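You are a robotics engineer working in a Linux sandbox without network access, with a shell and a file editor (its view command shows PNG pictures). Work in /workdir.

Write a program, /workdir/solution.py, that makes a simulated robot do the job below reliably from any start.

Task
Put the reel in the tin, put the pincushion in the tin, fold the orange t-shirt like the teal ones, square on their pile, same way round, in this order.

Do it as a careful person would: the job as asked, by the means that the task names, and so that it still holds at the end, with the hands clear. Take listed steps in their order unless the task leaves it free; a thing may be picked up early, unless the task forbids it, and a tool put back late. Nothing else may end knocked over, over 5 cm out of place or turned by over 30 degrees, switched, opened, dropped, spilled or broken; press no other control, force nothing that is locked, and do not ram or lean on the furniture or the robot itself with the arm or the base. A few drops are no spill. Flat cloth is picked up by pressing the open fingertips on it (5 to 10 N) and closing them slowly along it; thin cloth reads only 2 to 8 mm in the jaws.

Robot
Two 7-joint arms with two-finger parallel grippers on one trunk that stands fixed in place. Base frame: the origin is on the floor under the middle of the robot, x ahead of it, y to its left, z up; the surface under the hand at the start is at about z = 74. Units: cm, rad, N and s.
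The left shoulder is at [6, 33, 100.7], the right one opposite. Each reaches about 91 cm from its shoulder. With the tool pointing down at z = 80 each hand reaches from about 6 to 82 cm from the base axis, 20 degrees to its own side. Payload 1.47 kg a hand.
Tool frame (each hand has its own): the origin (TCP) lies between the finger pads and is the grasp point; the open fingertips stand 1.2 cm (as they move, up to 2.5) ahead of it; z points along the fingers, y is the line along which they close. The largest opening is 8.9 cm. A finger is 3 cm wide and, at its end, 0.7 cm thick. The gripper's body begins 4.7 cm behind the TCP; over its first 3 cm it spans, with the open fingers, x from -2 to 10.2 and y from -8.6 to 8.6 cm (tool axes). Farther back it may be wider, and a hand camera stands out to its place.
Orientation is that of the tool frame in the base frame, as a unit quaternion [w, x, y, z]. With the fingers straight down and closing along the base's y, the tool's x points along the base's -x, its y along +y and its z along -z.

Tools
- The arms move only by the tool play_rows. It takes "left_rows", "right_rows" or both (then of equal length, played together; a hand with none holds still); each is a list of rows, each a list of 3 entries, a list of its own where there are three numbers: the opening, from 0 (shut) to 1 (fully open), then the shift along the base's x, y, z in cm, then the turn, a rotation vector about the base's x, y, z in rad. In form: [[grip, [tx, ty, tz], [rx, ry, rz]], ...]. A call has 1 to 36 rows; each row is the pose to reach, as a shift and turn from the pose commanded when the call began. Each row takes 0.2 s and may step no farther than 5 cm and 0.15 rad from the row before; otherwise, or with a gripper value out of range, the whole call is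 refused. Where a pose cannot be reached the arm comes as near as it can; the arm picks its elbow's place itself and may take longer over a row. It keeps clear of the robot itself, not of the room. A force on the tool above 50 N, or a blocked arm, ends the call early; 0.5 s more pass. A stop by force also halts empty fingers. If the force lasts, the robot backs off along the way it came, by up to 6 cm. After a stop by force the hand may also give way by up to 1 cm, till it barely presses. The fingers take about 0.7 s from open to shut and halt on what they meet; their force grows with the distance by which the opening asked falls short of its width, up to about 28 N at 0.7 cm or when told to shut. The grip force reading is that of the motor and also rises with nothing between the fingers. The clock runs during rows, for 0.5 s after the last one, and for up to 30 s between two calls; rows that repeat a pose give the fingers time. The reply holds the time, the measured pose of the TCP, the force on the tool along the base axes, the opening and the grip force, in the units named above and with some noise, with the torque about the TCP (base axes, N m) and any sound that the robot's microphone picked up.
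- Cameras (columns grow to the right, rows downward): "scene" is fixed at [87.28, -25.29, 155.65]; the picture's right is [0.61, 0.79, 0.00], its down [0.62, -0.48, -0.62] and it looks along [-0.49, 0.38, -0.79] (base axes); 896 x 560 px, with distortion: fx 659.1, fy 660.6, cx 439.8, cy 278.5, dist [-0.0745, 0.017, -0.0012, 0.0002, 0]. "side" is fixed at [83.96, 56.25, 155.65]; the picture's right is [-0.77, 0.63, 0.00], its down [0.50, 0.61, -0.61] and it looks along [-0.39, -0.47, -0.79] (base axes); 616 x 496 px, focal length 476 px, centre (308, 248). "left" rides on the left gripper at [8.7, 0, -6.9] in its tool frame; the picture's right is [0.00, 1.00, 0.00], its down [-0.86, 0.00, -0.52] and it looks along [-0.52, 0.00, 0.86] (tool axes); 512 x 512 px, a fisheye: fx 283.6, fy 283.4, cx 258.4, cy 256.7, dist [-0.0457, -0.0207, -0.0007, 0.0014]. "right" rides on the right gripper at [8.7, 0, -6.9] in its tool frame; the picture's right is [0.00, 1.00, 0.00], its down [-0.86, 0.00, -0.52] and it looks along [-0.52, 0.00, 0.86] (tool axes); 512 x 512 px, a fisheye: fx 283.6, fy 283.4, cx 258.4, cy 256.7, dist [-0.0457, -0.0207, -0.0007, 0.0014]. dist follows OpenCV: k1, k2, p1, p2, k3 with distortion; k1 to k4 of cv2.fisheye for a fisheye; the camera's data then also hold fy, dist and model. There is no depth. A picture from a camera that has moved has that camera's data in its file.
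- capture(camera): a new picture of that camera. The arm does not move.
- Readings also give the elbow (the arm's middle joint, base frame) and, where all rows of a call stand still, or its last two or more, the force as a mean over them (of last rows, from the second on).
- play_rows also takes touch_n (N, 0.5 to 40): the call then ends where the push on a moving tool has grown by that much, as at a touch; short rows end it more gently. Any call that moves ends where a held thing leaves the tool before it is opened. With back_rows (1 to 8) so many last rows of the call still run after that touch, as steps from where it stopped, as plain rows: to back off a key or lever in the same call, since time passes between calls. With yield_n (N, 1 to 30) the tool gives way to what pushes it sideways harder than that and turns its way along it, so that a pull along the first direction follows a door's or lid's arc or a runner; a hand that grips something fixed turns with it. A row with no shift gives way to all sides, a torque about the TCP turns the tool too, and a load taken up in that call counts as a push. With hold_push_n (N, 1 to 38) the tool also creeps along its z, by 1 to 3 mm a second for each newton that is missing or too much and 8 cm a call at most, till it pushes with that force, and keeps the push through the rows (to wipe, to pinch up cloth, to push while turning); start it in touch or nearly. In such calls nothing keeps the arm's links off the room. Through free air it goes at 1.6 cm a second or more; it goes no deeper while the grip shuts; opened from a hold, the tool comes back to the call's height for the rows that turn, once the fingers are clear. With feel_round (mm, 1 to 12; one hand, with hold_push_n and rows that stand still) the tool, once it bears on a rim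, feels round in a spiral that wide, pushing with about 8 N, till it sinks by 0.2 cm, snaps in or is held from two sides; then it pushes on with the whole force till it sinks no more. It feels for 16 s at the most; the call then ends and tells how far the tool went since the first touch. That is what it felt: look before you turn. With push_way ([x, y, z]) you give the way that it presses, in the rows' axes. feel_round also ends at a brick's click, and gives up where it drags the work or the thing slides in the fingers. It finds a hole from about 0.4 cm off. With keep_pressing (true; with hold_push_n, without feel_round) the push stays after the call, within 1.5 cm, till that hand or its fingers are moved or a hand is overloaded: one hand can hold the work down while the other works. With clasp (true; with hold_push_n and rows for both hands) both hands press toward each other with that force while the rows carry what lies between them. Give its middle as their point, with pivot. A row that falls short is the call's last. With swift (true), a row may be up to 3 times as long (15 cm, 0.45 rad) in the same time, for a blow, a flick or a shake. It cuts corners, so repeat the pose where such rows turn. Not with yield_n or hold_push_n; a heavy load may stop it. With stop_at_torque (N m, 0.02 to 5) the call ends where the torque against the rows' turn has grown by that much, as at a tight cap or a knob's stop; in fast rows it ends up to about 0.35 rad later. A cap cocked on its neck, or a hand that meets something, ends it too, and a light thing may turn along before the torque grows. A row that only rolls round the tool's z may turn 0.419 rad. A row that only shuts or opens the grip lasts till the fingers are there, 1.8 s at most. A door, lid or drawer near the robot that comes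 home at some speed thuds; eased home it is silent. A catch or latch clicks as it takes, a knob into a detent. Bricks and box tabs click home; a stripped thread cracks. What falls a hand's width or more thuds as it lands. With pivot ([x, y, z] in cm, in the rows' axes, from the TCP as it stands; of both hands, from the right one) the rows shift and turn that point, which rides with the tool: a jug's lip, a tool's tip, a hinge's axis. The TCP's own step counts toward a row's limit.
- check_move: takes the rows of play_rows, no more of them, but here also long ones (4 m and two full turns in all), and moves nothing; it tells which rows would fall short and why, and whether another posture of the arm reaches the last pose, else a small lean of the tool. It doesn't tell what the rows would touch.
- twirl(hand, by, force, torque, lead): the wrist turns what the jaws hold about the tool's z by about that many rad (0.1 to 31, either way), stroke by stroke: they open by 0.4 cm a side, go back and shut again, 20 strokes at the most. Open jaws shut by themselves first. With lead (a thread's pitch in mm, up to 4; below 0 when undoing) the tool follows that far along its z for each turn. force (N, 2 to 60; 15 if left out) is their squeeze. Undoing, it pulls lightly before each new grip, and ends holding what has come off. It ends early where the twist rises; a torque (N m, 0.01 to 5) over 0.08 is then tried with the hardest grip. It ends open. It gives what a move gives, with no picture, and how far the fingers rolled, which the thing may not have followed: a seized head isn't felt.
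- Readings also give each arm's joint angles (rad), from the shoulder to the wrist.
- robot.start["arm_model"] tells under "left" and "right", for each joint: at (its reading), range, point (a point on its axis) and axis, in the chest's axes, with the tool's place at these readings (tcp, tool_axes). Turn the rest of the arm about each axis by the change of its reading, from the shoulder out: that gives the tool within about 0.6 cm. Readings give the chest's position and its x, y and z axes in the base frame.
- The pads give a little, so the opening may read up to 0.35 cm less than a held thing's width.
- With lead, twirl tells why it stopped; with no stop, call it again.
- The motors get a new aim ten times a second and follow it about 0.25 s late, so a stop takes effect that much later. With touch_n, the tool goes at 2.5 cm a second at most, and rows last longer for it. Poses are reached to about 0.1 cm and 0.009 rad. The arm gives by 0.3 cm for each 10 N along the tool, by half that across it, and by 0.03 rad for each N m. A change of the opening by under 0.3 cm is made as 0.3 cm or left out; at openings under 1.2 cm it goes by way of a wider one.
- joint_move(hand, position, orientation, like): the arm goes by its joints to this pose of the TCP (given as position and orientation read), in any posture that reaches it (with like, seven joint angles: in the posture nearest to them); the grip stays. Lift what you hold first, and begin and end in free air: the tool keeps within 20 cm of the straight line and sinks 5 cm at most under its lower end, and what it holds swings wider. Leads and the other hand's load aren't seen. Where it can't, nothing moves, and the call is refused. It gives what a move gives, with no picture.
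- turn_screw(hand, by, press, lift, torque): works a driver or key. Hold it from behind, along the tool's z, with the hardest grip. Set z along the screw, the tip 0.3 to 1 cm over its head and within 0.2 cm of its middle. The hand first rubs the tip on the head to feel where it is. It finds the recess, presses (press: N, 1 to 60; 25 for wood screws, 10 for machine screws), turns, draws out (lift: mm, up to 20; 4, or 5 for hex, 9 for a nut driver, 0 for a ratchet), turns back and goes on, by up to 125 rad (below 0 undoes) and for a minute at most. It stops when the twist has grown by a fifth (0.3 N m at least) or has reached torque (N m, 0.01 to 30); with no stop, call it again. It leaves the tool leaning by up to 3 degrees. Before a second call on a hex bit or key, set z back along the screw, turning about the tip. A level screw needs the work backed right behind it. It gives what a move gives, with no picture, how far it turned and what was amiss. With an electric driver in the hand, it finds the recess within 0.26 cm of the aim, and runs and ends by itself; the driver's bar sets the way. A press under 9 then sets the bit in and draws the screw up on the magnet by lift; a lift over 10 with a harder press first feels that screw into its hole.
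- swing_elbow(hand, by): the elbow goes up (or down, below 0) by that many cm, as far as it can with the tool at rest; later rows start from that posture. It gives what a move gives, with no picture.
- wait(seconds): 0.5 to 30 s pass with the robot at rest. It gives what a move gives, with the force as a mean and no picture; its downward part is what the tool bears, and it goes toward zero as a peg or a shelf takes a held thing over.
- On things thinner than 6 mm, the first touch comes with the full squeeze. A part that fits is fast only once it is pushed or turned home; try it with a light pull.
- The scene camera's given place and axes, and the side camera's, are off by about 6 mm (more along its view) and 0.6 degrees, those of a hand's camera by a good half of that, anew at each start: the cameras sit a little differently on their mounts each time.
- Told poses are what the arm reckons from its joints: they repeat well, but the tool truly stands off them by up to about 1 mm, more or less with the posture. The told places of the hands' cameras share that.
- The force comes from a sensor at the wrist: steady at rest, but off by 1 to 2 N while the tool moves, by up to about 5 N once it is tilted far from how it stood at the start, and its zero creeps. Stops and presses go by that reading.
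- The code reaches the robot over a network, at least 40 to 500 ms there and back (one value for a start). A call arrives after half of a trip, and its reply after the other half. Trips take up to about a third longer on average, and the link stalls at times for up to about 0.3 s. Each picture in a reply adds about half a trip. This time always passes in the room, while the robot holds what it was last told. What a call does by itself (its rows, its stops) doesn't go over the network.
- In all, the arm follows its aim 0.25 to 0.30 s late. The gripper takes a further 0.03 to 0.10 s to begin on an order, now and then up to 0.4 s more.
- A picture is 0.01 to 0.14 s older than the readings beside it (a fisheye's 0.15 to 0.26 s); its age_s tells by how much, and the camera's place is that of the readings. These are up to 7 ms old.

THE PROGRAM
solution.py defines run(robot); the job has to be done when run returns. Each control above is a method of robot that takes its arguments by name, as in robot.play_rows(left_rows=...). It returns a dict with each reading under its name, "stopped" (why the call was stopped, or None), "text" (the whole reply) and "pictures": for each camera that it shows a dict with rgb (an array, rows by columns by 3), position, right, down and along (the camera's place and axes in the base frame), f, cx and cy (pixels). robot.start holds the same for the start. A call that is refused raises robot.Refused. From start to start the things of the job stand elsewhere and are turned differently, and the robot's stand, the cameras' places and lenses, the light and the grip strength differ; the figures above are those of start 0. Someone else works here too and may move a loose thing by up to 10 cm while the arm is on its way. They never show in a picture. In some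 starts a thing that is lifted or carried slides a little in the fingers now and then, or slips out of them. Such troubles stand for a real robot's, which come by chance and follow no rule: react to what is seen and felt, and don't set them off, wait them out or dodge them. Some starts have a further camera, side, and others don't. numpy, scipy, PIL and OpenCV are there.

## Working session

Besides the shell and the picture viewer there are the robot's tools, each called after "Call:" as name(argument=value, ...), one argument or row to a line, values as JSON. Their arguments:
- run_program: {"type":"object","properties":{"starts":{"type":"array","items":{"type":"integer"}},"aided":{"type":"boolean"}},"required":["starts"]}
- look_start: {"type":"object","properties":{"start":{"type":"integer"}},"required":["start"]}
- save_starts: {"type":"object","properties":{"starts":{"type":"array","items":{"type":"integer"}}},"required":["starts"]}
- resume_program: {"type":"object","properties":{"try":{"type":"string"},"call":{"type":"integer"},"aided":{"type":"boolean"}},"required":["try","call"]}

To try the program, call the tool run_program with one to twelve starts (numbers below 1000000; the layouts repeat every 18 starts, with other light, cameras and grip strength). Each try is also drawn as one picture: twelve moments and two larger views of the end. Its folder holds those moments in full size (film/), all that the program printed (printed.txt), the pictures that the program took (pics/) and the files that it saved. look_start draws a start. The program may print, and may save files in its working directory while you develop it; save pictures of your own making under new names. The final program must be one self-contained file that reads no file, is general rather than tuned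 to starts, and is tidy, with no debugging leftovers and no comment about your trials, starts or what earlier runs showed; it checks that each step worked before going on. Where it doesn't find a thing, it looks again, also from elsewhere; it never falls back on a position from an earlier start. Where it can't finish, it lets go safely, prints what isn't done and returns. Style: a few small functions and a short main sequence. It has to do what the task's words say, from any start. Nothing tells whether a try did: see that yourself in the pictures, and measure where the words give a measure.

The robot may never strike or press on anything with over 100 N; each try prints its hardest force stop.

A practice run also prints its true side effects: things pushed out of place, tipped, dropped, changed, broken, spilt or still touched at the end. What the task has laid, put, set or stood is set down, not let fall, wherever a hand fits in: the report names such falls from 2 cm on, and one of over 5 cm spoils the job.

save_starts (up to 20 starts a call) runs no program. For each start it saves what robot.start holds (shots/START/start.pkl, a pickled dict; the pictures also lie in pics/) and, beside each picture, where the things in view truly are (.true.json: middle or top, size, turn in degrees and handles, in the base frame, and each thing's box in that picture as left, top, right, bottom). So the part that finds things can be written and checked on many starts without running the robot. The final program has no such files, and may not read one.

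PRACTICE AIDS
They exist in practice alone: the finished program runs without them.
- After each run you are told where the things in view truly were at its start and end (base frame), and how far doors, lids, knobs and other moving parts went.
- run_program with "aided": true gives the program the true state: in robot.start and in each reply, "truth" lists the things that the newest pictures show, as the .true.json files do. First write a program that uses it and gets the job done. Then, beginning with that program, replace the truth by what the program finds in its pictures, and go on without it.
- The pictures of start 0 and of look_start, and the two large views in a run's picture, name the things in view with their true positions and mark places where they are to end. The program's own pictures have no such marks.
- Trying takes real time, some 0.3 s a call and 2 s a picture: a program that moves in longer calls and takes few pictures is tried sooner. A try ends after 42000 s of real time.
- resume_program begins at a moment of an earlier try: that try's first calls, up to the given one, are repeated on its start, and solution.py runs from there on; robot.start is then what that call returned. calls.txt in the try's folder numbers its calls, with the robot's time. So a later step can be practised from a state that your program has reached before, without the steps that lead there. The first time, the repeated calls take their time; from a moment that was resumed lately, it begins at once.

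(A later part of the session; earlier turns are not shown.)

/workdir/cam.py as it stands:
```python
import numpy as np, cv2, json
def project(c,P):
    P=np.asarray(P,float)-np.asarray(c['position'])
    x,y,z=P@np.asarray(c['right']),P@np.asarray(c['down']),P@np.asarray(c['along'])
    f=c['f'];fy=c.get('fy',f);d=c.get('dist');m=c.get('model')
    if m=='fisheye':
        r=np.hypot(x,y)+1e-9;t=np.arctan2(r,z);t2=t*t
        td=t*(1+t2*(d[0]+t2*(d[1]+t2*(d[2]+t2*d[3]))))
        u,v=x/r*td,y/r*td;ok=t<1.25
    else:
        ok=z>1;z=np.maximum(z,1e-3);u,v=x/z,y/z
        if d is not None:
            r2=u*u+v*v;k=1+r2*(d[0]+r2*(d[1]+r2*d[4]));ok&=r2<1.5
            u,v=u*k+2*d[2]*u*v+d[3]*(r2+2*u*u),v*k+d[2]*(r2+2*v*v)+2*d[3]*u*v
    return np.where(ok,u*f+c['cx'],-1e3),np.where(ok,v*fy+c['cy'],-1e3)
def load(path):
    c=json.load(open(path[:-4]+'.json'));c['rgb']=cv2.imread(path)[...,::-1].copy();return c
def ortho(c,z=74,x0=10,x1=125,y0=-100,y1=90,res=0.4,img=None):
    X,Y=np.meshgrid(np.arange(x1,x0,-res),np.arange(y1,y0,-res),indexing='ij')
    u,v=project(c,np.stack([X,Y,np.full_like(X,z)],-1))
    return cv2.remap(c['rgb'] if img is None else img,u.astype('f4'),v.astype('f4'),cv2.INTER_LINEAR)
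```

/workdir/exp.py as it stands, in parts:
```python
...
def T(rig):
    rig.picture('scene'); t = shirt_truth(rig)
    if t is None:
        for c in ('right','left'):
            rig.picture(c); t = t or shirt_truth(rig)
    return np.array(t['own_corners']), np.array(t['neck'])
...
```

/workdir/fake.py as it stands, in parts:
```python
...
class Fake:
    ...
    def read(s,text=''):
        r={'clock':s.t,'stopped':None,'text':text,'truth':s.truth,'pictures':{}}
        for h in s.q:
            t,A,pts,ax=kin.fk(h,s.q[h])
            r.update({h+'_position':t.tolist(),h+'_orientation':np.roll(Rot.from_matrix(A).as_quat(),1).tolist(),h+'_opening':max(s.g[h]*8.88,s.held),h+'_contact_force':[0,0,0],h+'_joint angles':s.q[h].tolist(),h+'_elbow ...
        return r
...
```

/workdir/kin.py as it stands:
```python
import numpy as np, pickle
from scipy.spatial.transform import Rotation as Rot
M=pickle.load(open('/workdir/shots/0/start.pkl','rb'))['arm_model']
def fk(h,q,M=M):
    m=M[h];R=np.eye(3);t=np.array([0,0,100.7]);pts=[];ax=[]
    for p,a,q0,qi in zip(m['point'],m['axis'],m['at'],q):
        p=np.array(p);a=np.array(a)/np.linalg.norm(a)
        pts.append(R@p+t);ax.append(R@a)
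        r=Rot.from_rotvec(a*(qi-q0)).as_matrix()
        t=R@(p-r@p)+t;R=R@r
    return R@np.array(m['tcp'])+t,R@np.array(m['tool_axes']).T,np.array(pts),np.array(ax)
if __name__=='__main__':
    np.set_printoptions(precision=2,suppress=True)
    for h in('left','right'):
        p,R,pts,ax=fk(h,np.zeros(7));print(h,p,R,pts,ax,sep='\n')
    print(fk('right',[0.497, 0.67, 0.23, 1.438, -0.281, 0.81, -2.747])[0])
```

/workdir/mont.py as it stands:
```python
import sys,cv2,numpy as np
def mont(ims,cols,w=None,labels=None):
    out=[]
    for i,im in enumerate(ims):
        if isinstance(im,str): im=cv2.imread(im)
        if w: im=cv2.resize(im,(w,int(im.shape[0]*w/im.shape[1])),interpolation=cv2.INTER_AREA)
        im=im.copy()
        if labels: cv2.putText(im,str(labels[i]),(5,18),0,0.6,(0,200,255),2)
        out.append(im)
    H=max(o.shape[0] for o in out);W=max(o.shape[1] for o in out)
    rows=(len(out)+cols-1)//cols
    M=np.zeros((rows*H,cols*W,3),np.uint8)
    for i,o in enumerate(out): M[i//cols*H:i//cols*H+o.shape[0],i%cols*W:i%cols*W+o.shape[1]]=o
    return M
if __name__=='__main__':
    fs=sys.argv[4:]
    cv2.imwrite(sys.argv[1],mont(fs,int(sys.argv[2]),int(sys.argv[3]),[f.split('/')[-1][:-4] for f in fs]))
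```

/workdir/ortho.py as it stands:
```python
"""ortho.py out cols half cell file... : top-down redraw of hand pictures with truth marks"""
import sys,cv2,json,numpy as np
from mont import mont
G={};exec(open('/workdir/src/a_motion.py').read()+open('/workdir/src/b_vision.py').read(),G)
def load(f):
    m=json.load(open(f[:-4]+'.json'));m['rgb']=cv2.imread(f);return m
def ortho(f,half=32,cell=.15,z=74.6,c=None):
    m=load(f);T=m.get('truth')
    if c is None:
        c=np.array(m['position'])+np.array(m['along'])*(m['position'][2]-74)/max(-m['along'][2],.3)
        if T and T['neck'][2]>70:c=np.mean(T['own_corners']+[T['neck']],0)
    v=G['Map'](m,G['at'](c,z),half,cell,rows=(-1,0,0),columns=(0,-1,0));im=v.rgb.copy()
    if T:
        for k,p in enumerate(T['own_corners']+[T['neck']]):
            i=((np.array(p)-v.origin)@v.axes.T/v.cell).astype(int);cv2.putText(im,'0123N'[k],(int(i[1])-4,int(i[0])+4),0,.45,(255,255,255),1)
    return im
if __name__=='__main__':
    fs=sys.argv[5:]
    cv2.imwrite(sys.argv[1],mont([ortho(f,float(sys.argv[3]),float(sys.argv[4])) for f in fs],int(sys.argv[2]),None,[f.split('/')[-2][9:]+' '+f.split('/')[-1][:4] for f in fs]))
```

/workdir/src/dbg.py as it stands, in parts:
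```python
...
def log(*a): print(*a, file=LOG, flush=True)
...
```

```bash
cd /workdir; for s in 0 1 5 12 17 6 7 9 16 11 14; do echo "== $s"; grep -E "^(HANG|WRONG|GRAB|span)" runs/008_start$s/log.txt | cut -c1-230; done; sed -n '/^span/,$p' runs/008_start1/log.txt | cut -c1-260
```

```text
== 0
HANG tip [ -2.8  -9.8 -37.3] corners [[0.6, 3.9, -22.8], [5.0, -8.1, -37.8], [-2.9, -8.3, -37.8], [0.6, -0.7, -1.2]] neck [ -0.8   1.  -17.2]
GRAB 0.44 [18.6  7.1  2.  36. ]
span 37.34047657297356 far 36
== 1
HANG tip [ -0.6  -9.3 -38.1] corners [[-1.4, 3.7, -23.9], [7.5, -6.2, -39.3], [-0.8, -8.4, -39.3], [0.6, -1.0, -0.2]] neck [ -2.1   1.7 -18.4]
GRAB 0.31 [17.9  8.9  2.2 37.5]
span 38.30696290268416 far 36
== 5
HANG tip [ -2.6  -8.7 -33.1] corners [[4.4, 3.0, -16.9], [5.8, -7.6, -30.3], [1.0, -8.3, -34.4], [0.8, -0.4, -1.6]] neck [ -2.4  -2.  -18.3]
WRONG TIP yaw 33.79030620639651
GRAB 0.25 [19.4  5.5  1.6 32.3]
span 34.041608828985815 far 36
== 12
HANG tip None corners [[3.9, -1.1, -17.3], [3.7, -10.4, -28.4], [-2.3, -10.3, -31.7], [0.9, -0.7, -1.7]] neck [ -4.    0.2 -17. ]
WRONG TIP yaw 43.042292430105576
GRAB 0.36 [16.7  5.7  0.9 30.4]
span 31.974561204223683 far 36
== 17
HANG tip [  0.5  -9.3 -39.7] corners [[-2.9, 2.8, -23.5], [8.7, -3.3, -38.9], [-0.2, -8.8, -40.2], [0.6, -0.7, -1.2]] neck [ -2.9   0.2 -19.9]
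GRAB 0.4 [19.4  8.9  1.8 38.3]
span 39.53989209981372 far 36
== 6
HANG tip [ -4.   -8.5 -37.9] corners [[1.5, 4.4, -23.0], [6.0, -7.4, -38.0], [-4.4, -8.2, -37.3], [1.0, -1.3, -1.6]] neck [ -2.4   2.7 -16.2]
GRAB 0.3 [18.8  9.4  1.2 36.1]
span 37.683959842577046 far 36
== 7
HANG tip [ -4.8  -6.8 -37. ] corners [[1.4, 4.3, -24.3], [4.3, -8.3, -39.8], [-3.0, -5.5, -38.9], [0.6, -1.3, -0.1]] neck [ -3.1   1.6 -17.6]
GRAB 0.25 [16.3  8.7  2.9 36.4]
span 36.87136697534286 far 36
== 9
HANG tip None corners [[-7.1, 3.0, -23.6], [8.6, 0.5, -39.0], [2.9, -8.8, -39.2], [0.4, -0.7, 0.1]] neck [ -4.1   0.7 -17.5]
WRONG TIP yaw -16.408282104562424
GRAB 0.32 [21.2  9.1  2.2 39.1]
span 39.68747733253868 far 36
== 16
HANG tip None corners [[-5.1, -2.5, -21.4], [8.8, 2.4, -35.5], [6.8, -5.9, -36.2], [0.2, -0.4, -0.1]] neck [ -3.5  -2.4 -16.2]
WRONG TIP yaw -34.36460983576614
GRAB 0.23 [19.1  6.8  1.6 36.2]
span 36.95689281816894 far 36
== 11
HANG tip [  0.5  -8.1 -38.2] corners [[-6.1, 2.5, -23.7], [10.0, -0.3, -39.7], [1.3, -9.8, -39.6], [0.2, -0.4, -0.8]] neck [ -3.   -0.  -19.1]
GRAB 0.25 [18.1 12.   2.9 37. ]
span 38.26335591920711 far 21.0
== 14
HANG tip [  2.1  -7.9 -39.1] corners [[-4.5, 2.3, -23.0], [9.0, -3.6, -38.6], [2.6, -7.8, -39.4], [0.5, -0.1, -1.3]] neck [ -1.6  -2.2 -19.2]
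GRAB 0.27 [19.6  6.6  2.1 37.6]
span 39.29856350744633 far 36
span 38.30696290268416 far 36
#66 play_ 10 ['open_shirt:986', 'job:1089'] t=100.0 r=1097 L[76.3,25.2,116.5] F[0.0,-0.1,-0.3] o=0.53 e=31 q=[0.1,0.5,-0.0,1.0,0.0,1.1,1.7] R[76.4,-13.5,116.6] F[-1.6,2.1,1.7] o=0.31 e=-32 q=[-0.1,0.5,0.6,1.1,-0.4,1.0,-1.1]
#67 pic c067_scene ['T:941', 'open_shirt:986'] [[[77.4, 24.7, 89.4], [78.0, -4.4, 84.9], [77.8, -14.6, 113.5], [77.5, 24.0, 114.4]], [75.8, 6.5, 102.8], 0.18, 116.9]
#68 play_ 14 ['open_shirt:987', 'job:1089'] t=104.3 r=1349 L[38.6,24.9,90.4] F[0.1,-0.1,-0.2] o=0.53 e=34 q=[0.2,-0.4,0.0,2.6,0.0,0.9,1.8] R[39.0,-13.6,90.3] F[0.1,0.5,-0.4] o=0.31 e=-29 q=[-0.2,-0.3,0.7,2.4,0.2,0.9,-1.2]
#69 pic c069_scene ['T:941', 'open_shirt:987'] [[[56.6, 25.8, 74.4], [60.9, -4.8, 74.2], [38.4, -15.3, 87.2], [38.6, 23.8, 87.8]], [36.6, 6.6, 76.5], 0.56, 90.8]
#70 play_ 5 ['open_shirt:988', 'job:1089'] t=106.7 r=1484 L[43.0,24.8,77.4] F[0.0,0.1,0.3] o=0.53 e=31 q=[0.2,0.1,0.0,2.6,0.0,0.5,1.8] R[43.4,-13.5,77.4] F[0.1,0.1,0.1] o=0.31 e=-32 q=[-0.2,0.3,0.6,2.4,-0.3,0.5,-0.9]
#71 pic c071_scene ['T:941', 'open_shirt:988'] [[[56.2, 25.8, 74.4], [60.7, -4.9, 74.7], [42.5, -15.3, 74.7], [42.8, 23.8, 74.8]], [39.5, 6.6, 65.2], 0.49, 77.9]
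#72 play_ 3 ['let_go:965', 'open_shirt:989'] t=108.5 r=1554 L[42.9,26.8,85.4] F[0.1,0.0,0.1] o=3.53 e=33 q=[0.2,-0.1,0.0,2.5,0.0,0.7,1.7] R[43.3,-15.5,85.4] F[0.2,-0.1,-0.2] o=3.53 e=-31 q=[-0.3,-0.0,0.7,2.4,0.0,0.7,-1.2]
#73 play_ 33 ['look_at_shirt:685', 'pull_hem:992'] t=115.7 r=1591 L[47.1,9.6,107.9] F[-0.1,0.1,-0.1] o=3.53 e=32 q=[0.5,-0.1,0.0,1.9,0.0,1.2,-0.0] R[37.0,-44.0,120.0] F[0.1,0.3,-0.2] o=8.88 e=-26 q=[-0.8,-0.4,0.3,1.7,0.1,1.8,-0.2]
#74 pic c074_left ['look_at_shirt:685', 'pull_hem:992'] [[[30.0, 12.4, 0.6], [42.3, -7.7, 3.0], [48.2, -8.3, 0.1], [39.2, 31.0, 0.4]], [45.1, 12.1, 1.6], 0.38, 5.6]
```

```bash
cd /workdir; python3 mont.py view/m.png 4 448 $(for s in 1 0 7; do ls runs/008_start$s/c*_scene.png | tail -4; done)
```

```text
(no output)
```

View /workdir/view/m.png

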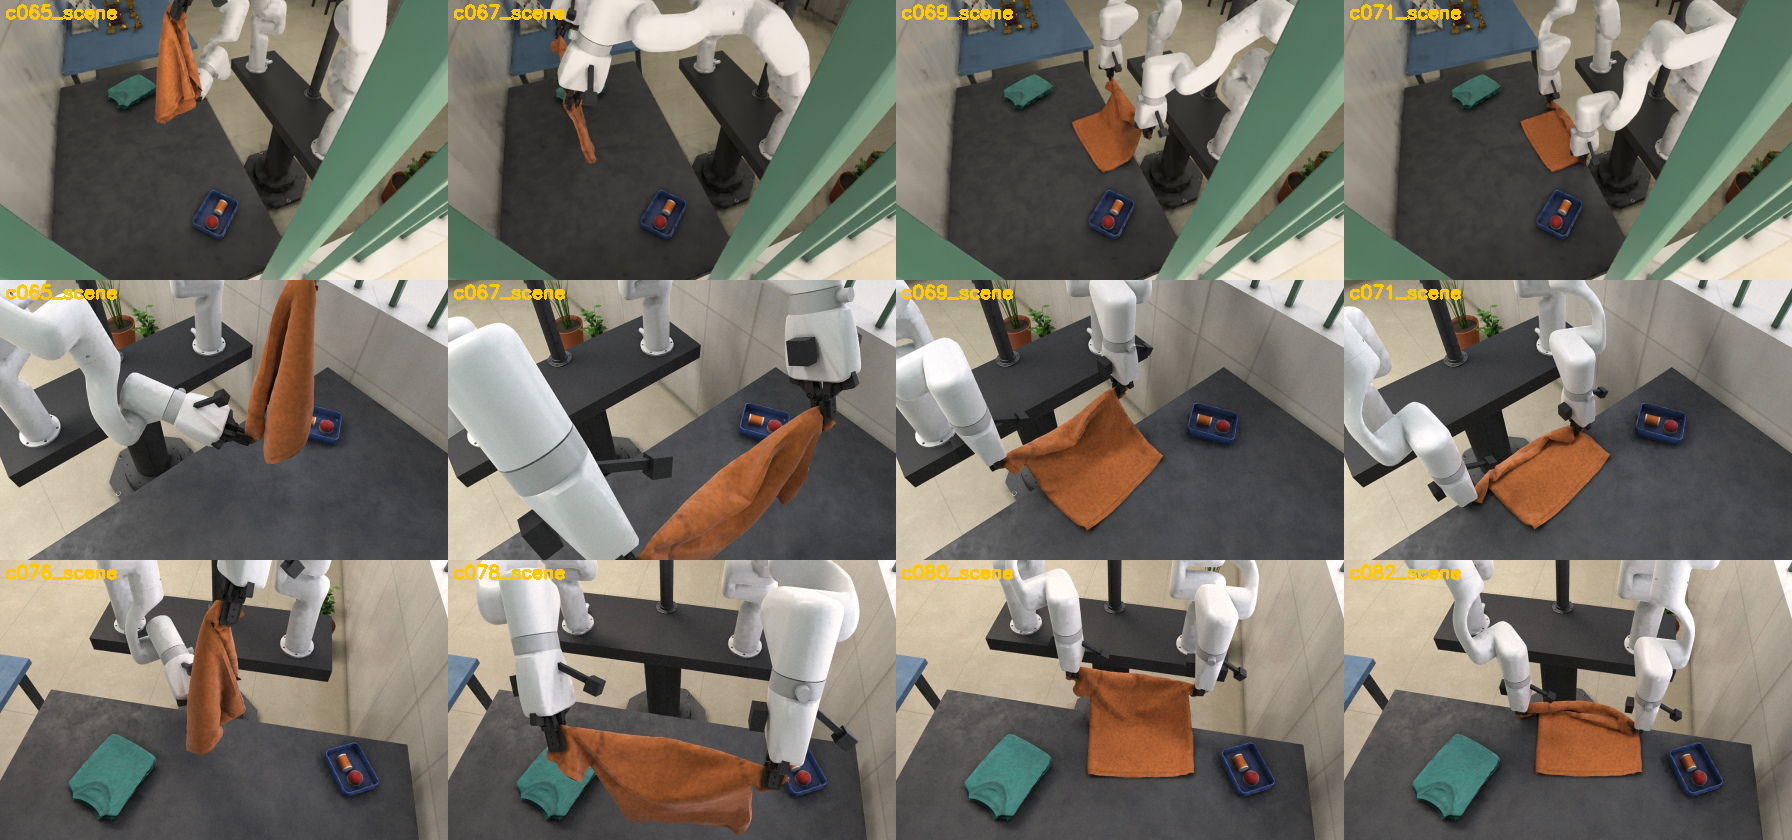

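```bash
cd /workdir; python3 - <<'EOF'
import glob,json,cv2,numpy as np
from mont import mont
from cam import project
ims=[];lab=[]
for s in (0,5,12,9,16,7,17,11):
    fs=[f for f in sorted(glob.glob(f'runs/008_start{s}/c*_right.json')) if 'lowest_tip' in json.load(open(f))['who'][0]]
    for f in (fs+fs)[:2]:
        m=json.load(open(f));im=cv2.imread(f[:-5]+'.png');m['rgb']=im
        if m['truth']:
            u,v=project(m,np.array(m['truth']['own_corners']))
            for k in range(4): cv2.putText(im,str(k),(int(u[k])-5,int(v[k])+5),0,.7,(255,255,255),2)
        ims.append(im[:400]);lab.append(s)
cv2.imwrite('view/m.png',mont(ims,4,384,lab))
EOF
for s in 0 1 5 12 17 6 7 9 16 11 14; do echo "== $s $(grep -h 'take_flap' runs/008_start$s/log.txt | tail -1 | cut -c1-170)"; grep -E "scene.*open_shirt:98[78]" runs/008_start$s/log.txt | cut -c50-230; done
```

```text
== 0 #58 play_ 4 ['take_flap:778', 'take_sleeve:958'] t=108.3 r=394 L[69.6,-14.7,77.1] F[-0.2,-1.2,4.8] o=0.6 e=19 q=[0.4,1.2,0.3,1.0,0.0,0.5,-0.6]
[56.1, 16.1, 74.2], [60.1, -12.7, 74.5], [38.4, -24.2, 87.3], [38.5, 13.1, 87.3]], [37.6, -2.3, 76.2], 0.53, 91.0]
[55.7, 16.1, 74.3], [59.9, -12.8, 74.7], [42.8, -24.3, 74.3], [43.0, 13.1, 74.5]], [40.4, -2.6, 65.4], 0.47, 78.5]
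== 1 #58 play_ 4 ['take_flap:778', 'take_sleeve:958'] t=84.4 r=337 L[65.4,-2.8,76.8] F[0.0,0.5,2.2] o=0.59 e=21 q=[0.4,1.1,0.3,1.0,-0.3,1.1,-0.4]
[56.6, 25.8, 74.4], [60.9, -4.8, 74.2], [38.4, -15.3, 87.2], [38.6, 23.8, 87.8]], [36.6, 6.6, 76.5], 0.56, 90.8]
[56.2, 25.8, 74.4], [60.7, -4.9, 74.7], [42.5, -15.3, 74.7], [42.8, 23.8, 74.8]], [39.5, 6.6, 65.2], 0.49, 77.9]
== 5 #58 play_ 4 ['take_flap:778', 'take_sleeve:958'] t=103.4 r=388 L[83.7,8.8,77.0] F[-0.2,1.4,3.7] o=0.68 e=26 q=[0.2,1.2,0.1,1.0,-0.0,0.3,-0.2]
[54.4, 26.1, 75.0], [63.0, 5.2, 74.2], [43.8, -11.4, 87.4], [44.0, 23.1, 86.7]], [43.2, 5.5, 78.0], 0.42, 92.2]
[54.6, 26.1, 75.2], [62.5, 5.2, 74.2], [48.3, -11.3, 74.5], [48.4, 23.1, 74.6]], [45.6, 5.5, 67.3], 0.36, 79.3]
== 12 #58 play_ 4 ['take_flap:778', 'take_sleeve:958'] t=92.0 r=376 L[76.5,-5.5,77.1] F[0.0,0.2,4.9] o=0.72 e=22 q=[0.4,1.2,0.2,1.0,-0.2,0.4,-0.1]
[49.1, 19.9, 74.8], [58.3, 2.6, 75.2], [39.1, -13.0, 88.5], [39.4, 19.3, 86.8]], [35.9, 6.6, 74.9], 0.35, 92.4]
[49.5, 19.6, 74.8], [58.0, 2.3, 75.2], [43.7, -13.1, 75.5], [43.9, 19.0, 74.9]], [39.6, 7.1, 63.6], 0.31, 79.8]
== 17 #58 play_ 4 ['take_flap:778', 'take_sleeve:958'] t=91.9 r=367 L[75.6,-2.4,77.1] F[0.4,0.6,3.9] o=0.68 e=22 q=[0.4,1.1,0.1,1.0,-0.0,0.6,-0.3]
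[56.1, 25.0, 74.3], [61.1, -4.3, 74.2], [39.1, -16.7, 87.2], [38.9, 23.1, 87.4]], [38.9, 5.3, 75.8], 0.52, 90.9]
[55.5, 25.2, 74.3], [60.8, -4.5, 74.2], [43.4, -16.7, 74.4], [43.5, 23.1, 74.4]], [40.3, 5.3, 65.9], 0.48, 77.9]
== 6 #69 play_ 4 ['take_flap:778', 'take_sleeve:958'] t=126.0 r=457 L[73.2,-15.3,76.9] F[1.3,0.0,5.9] o=0.68 e=20 q=[0.4,1.3,0.4,1.0,0.2,0.2,-0.8]
[55.4, 16.1, 74.2], [61.7, -14.0, 74.3], [39.4, -25.7, 89.9], [38.9, 11.4, 86.6]], [37.7, -4.3, 77.0], 0.53, 91.0]
[54.7, 16.2, 74.3], [61.5, -14.0, 74.4], [43.8, -25.4, 76.9], [43.2, 11.5, 74.4]], [40.4, -4.4, 66.6], 0.49, 78.4]
== 7 #69 play_ 4 ['take_flap:778', 'take_sleeve:958'] t=103.3 r=404 L[69.9,1.6,76.9] F[-0.1,-0.3,2.9] o=0.53 e=24 q=[0.3,1.1,0.3,1.0,-0.3,1.0,-0.3]
[58.0, 36.3, 74.4], [63.8, 6.0, 74.3], [39.3, -5.6, 87.8], [38.8, 32.7, 88.0]], [37.4, 14.4, 80.1], 0.59, 92.4]
[57.6, 36.3, 74.4], [63.4, 5.9, 74.5], [43.9, -5.5, 74.8], [43.4, 32.7, 75.0]], [39.2, 15.0, 69.7], 0.53, 79.6]
== 9 #63 play_ 4 ['take_flap:778', 'take_sleeve:961'] t=126.0 r=1022 L[49.2,-6.0,76.7] F[-0.2,-0.1,0.5] o=0.59 e=22 q=[0.4,0.7,0.4,1.8,-0.3,0.8,0.9]
[59.3, 13.2, 74.3], [61.4, -15.3, 74.6], [39.3, -27.2, 90.5], [39.2, 13.0, 88.1]], [36.9, -5.5, 79.6], 0.55, 92.3]
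[59.1, 13.3, 74.3], [61.3, -15.3, 74.7], [43.7, -27.3, 77.5], [43.7, 13.0, 75.2]], [38.9, -5.1, 68.9], 0.51, 79.4]
== 16 #63 play_ 4 ['take_flap:778', 'take_sleeve:961'] t=106.5 r=923 L[49.3,-6.8,76.6] F[-0.3,0.2,0.7] o=0.61 e=22 q=[0.4,0.7,0.4,1.7,-0.3,0.8,0.9]
[52.5, 8.6, 74.7], [60.2, -13.3, 75.1], [39.2, -26.5, 89.6], [39.0, 11.4, 88.2]], [37.1, -6.3, 79.2], 0.47, 92.6]
[52.5, 8.7, 74.7], [60.0, -13.2, 75.1], [43.8, -26.5, 76.6], [43.7, 11.2, 75.2]], [39.9, -6.2, 69.8], 0.42, 79.6]
== 11 #67 play_ 4 ['take_flap:778', 'take_sleeve:961'] t=128.9 r=1091 L[40.0,-35.0,76.9] F[0.1,-0.1,2.3] o=0.75 e=8 q=[0.9,1.2,0.4,0.9,-0.6,0.9,0.6]
[59.6, -27.5, 74.3], [43.4, -51.0, 74.2], [18.6, -44.4, 89.2], [46.6, -14.5, 87.4]], [31.6, -28.2, 80.5], 0.53, 92.5]
[59.6, -27.4, 74.2], [43.1, -51.0, 74.2], [21.7, -47.4, 76.2], [49.9, -17.5, 74.5]], [33.1, -29.1, 70.6], 0.48, 79.6]
== 14 #69 play_ 4 ['take_flap:778', 'take_sleeve:958'] t=98.6 r=379 L[75.0,14.1,77.0] F[-0.4,0.2,1.5] o=0.68 e=26 q=[0.2,1.1,0.1,0.9,-0.0,1.1,-0.7]
[56.2, 46.9, 74.3], [59.6, 16.8, 74.2], [39.4, 5.7, 89.8], [39.3, 47.1, 87.0]], [37.6, 26.4, 79.5], 0.5, 92.6]
[55.9, 46.9, 74.4], [59.4, 16.7, 74.2], [43.7, 5.7, 76.9], [43.6, 46.9, 74.1]], [40.4, 26.5, 71.1], 0.46, 79.8]
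```

View /workdir/view/m.png

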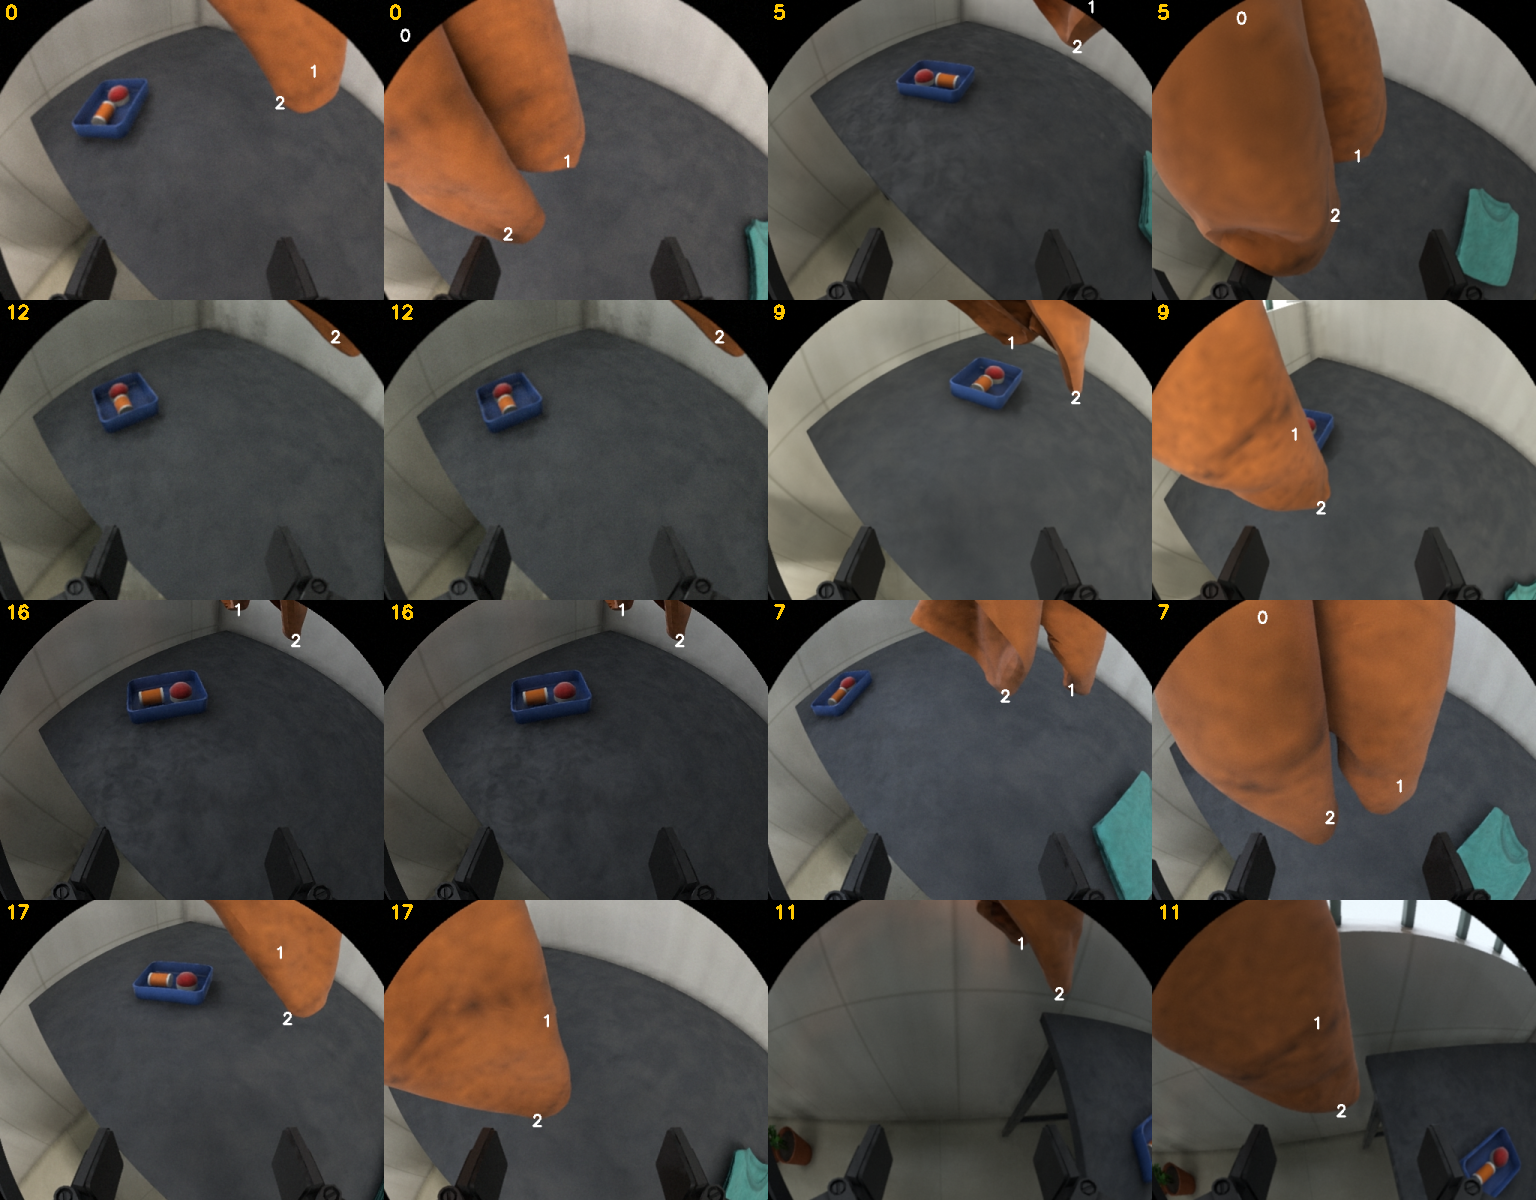

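```bash
cd /workdir; cat > /tmp/t.py <<'EOF'
import glob,json,re,numpy as np,cv2,sys
sys.path.insert(0,'/workdir')
from ortho import G,load
from mont import mont
import kin
ims=[]
for d in sorted(glob.glob('/workdir/runs/00[678]_start*')):
    lines=open(d+'/log.txt').read().split('\n');T=None;pin=None;last=None
    for i,l in enumerate(lines):
        m=re.match(r'#\d+ pic (\S+) (\[.*?\]) (\[\[\[.*)',l)
        if m:
            t=json.loads(m.group(3))
            if pin is None: T=t;last=m.group(1)
            elif t[3]>125: 
                oc=np.array(t[0]);res=(oc[3][2]-oc[:3,2]).round(0);break
        m=re.search(r'(take_flap|take_heap|pinch|job)\S*.*? ([LR])\[(.*?)\] F\[(.*?)\] o=([\d.]+) e=\S+ q=\[(.*?)\]',l)
        if m and pin is None and float(m.group(5))<1.2 and float(m.group(3).split(',')[2])<79 and 'pick' not in l:
            h='left' if m.group(2)=='L' else 'right';q=np.array(eval(m.group(6)));A=kin.fk(h,q)[1];pin=(np.array(eval(m.group(3)))+2.4*A[:,2],A,float(m.group(5)),eval(m.group(4))[2])
    else: continue
    oc=np.array(T[0]);f=G['level'](oc[3]-T[1]);l=G['across'](f);r=pin[0]-oc[3];y=pin[1][:,1];a=np.degrees(np.arctan2(y@l,y@f))%180
    print(d[14:],'at',np.round([r@f,r@l],1),'z %.1f'%(pin[0][2]-74),'closing %.0f'%a,'tilt %.0f'%np.degrees(np.arccos(-pin[1][2,2])),'o',pin[2],'F',pin[3],'hang',res)
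    if '008' in d and len(ims)<4:
        fs=[x for x in sorted(glob.glob(d+'/c*.json')) if 'find_flap' in str(json.load(open(x))['who'])]
        m=load(fs[0][:-5]+'.png');v=G['Map'](m,G['at'](oc[3]-f*8,74.8),16,.07,rows=-f,columns=-l);im=v.rgb.copy()
        for k,p in enumerate(list(oc)+[np.array(T[1]),pin[0]]):
            i=((p-v.origin)@v.axes.T/v.cell).astype(int);cv2.putText(im,'0123N+'[k],(int(i[1])-5,int(i[0])+5),0,.5,(255,255,255),1)
        ims.append(im)
cv2.imwrite('/workdir/view/m.png',mont(ims,4))
EOF
python3 /tmp/t.py
```

```text
006_start0 at [0.4 1. ] z 0.4 closing 112 tilt 3 o 0.64 F 3.3 hang [26. 42. 42.]
006_start1 at [0.5 0.8] z 0.4 closing 112 tilt 3 o 0.48 F 1.2 hang [27. 42. 42.]
006_start12 at [1.  1.1] z 1.0 closing 119 tilt 32 o 0.65 F 1.6 hang [24. 40. 41.]
006_start14 at [0.4 0.5] z 0.4 closing 111 tilt 3 o 0.65 F 1.4 hang [25. 41. 42.]
006_start16 at [1.  1.3] z 0.7 closing 114 tilt 18 o 0.48 F 2.6 hang [26. 41. 41.]
006_start17 at [0.5 1.9] z 0.9 closing 6 tilt 20 o 0.59 F 4.6 hang [26. 42. 40.]
006_start2 at [0.3 0.1] z 0.4 closing 113 tilt 4 o 0.67 F 2.0 hang [25. 41. 43.]
006_start4 at [0.1 0.4] z 0.5 closing 113 tilt 1 o 0.65 F 1.6 hang [25. 42. 42.]
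006_start5 at [1.4 1.1] z 0.9 closing 114 tilt 32 o 0.47 F 2.1 hang [24. 39. 39.]
006_start6 at [0.1 1.1] z 0.5 closing 120 tilt 6 o 0.61 F 1.6 hang [26. 42. 42.]
006_start7 at [0.6 1.4] z 0.5 closing 119 tilt 3 o 0.48 F 1.0 hang [26. 42. 41.]
006_start9 at [0.7 1.1] z 0.6 closing 108 tilt 6 o 0.63 F 3.6 hang [27. 42. 42.]
007_start0 at [0.4 1. ] z 0.5 closing 112 tilt 3 o 0.64 F 2.4 hang [26. 43. 43.]
007_start1 at [0.4 1. ] z 0.4 closing 119 tilt 2 o 0.53 F 1.8 hang [27. 43. 42.]
007_start11 at [0.3 1. ] z 0.3 closing 111 tilt 3 o 0.68 F 2.5 hang [26. 42. 42.]
007_start12 at [0.3 0.5] z 1.1 closing 115 tilt 38 o 0.68 F 6.5 hang [24. 41. 42.]
007_start14 at [0.1 0.6] z 1.2 closing 21 tilt 37 o 0.65 F 6.1 hang [26. 42. 41.]
007_start15 at [0.6 1.2] z 1.3 closing 7 tilt 37 o 0.59 F 6.9 hang [26. 42. 40.]
007_start16 at [-20.   -2.3] z 0.4 closing 87 tilt 3 o 0.63 F 2.5 hang [ 14.  11. -20.]
007_start17 at [0.6 1. ] z 0.9 closing 175 tilt 14 o 0.64 F 4.5 hang [26. 42. 40.]
007_start2 at [0.3 0.1] z 0.4 closing 113 tilt 4 o 0.67 F 2.2 hang [20. 37. 42.]
007_start6 at [-0.1  1. ] z 0.4 closing 118 tilt 4 o 0.65 F 2.3 hang [25. 42. 43.]
007_start7 at [0.4 1.2] z 0.6 closing 12 tilt 3 o 0.67 F 3.5 hang [27. 42. 39.]
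007_start9 at [0.3 1.1] z 0.6 closing 114 tilt 6 o 0.53 F 3.3 hang [26. 43. 42.]
008_start0 at [0.4 1.1] z 1.0 closing 117 tilt 30 o 0.6 F 4.8 hang [22. 37. 37.]
008_start1 at [0.2 1. ] z 0.4 closing 112 tilt 1 o 0.59 F 2.2 hang [24. 39. 39.]
008_start11 at [0.  0.8] z 0.4 closing 114 tilt 3 o 0.6 F 1.8 hang [23. 39. 39.]
008_start12 at [-0.1  0.6] z 1.1 closing 113 tilt 32 o 0.72 F 4.9 hang [16. 27. 30.]
008_start14 at [0.1 0.3] z 0.6 closing 114 tilt 6 o 0.68 F 1.5 hang [22. 37. 38.]
008_start16 at [0.3 0.6] z 0.5 closing 112 tilt 15 o 0.63 F 1.6 hang [21. 35. 36.]
008_start17 at [0.6 1. ] z 0.9 closing 117 tilt 26 o 0.68 F 3.9 hang [22. 38. 39.]
008_start5 at [0.4 0.5] z 1.1 closing 115 tilt 37 o 0.68 F 3.7 hang [15. 29. 33.]
008_start6 at [-0.3  0.8] z 1.2 closing 116 tilt 45 o 0.68 F 5.9 hang [22. 36. 36.]
008_start7 at [0.3 1.1] z 0.5 closing 113 tilt 5 o 0.53 F 2.9 hang [24. 40. 39.]
008_start9 at [0.3 1.5] z 0.6 closing 115 tilt 12 o 0.53 F 4.6 hang [24. 39. 39.]
```

View /workdir/view/m.png

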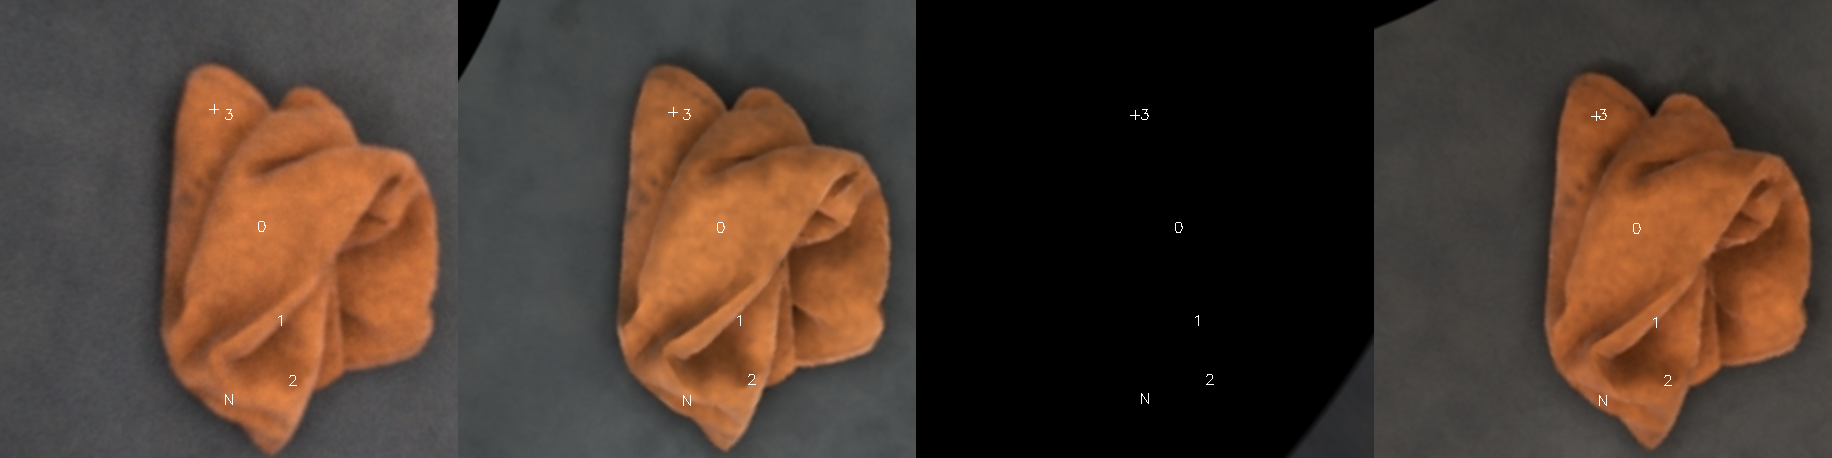

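```bash
cd /workdir; python3 - <<'EOF'
import glob,json,cv2,numpy as np
from mont import mont
from ortho import ortho
ims=[];lab=[]
for s in (9,16,11):
    f=[f for f in sorted(glob.glob(f'runs/008_start{s}/c*_scene.json')) if 'take_sleeve' in str(json.load(open(f))['who'])][0]
    ims.append(ortho(f[:-5]+'.png',30,.16));lab.append(s)
for s in (16,5,12,11,17):
    f=sorted(glob.glob(f'runs/008_start{s}/c*_scene.png'))[-1]
    ims.append(ortho(f,30,.16,c=np.mean(json.load(open(f[:-4]+'.json'))['truth']['own_corners'],0)));lab.append(s)
cv2.imwrite('view/m.png',mont(ims,4,None,lab))
EOF
```

```text
(no output)
```

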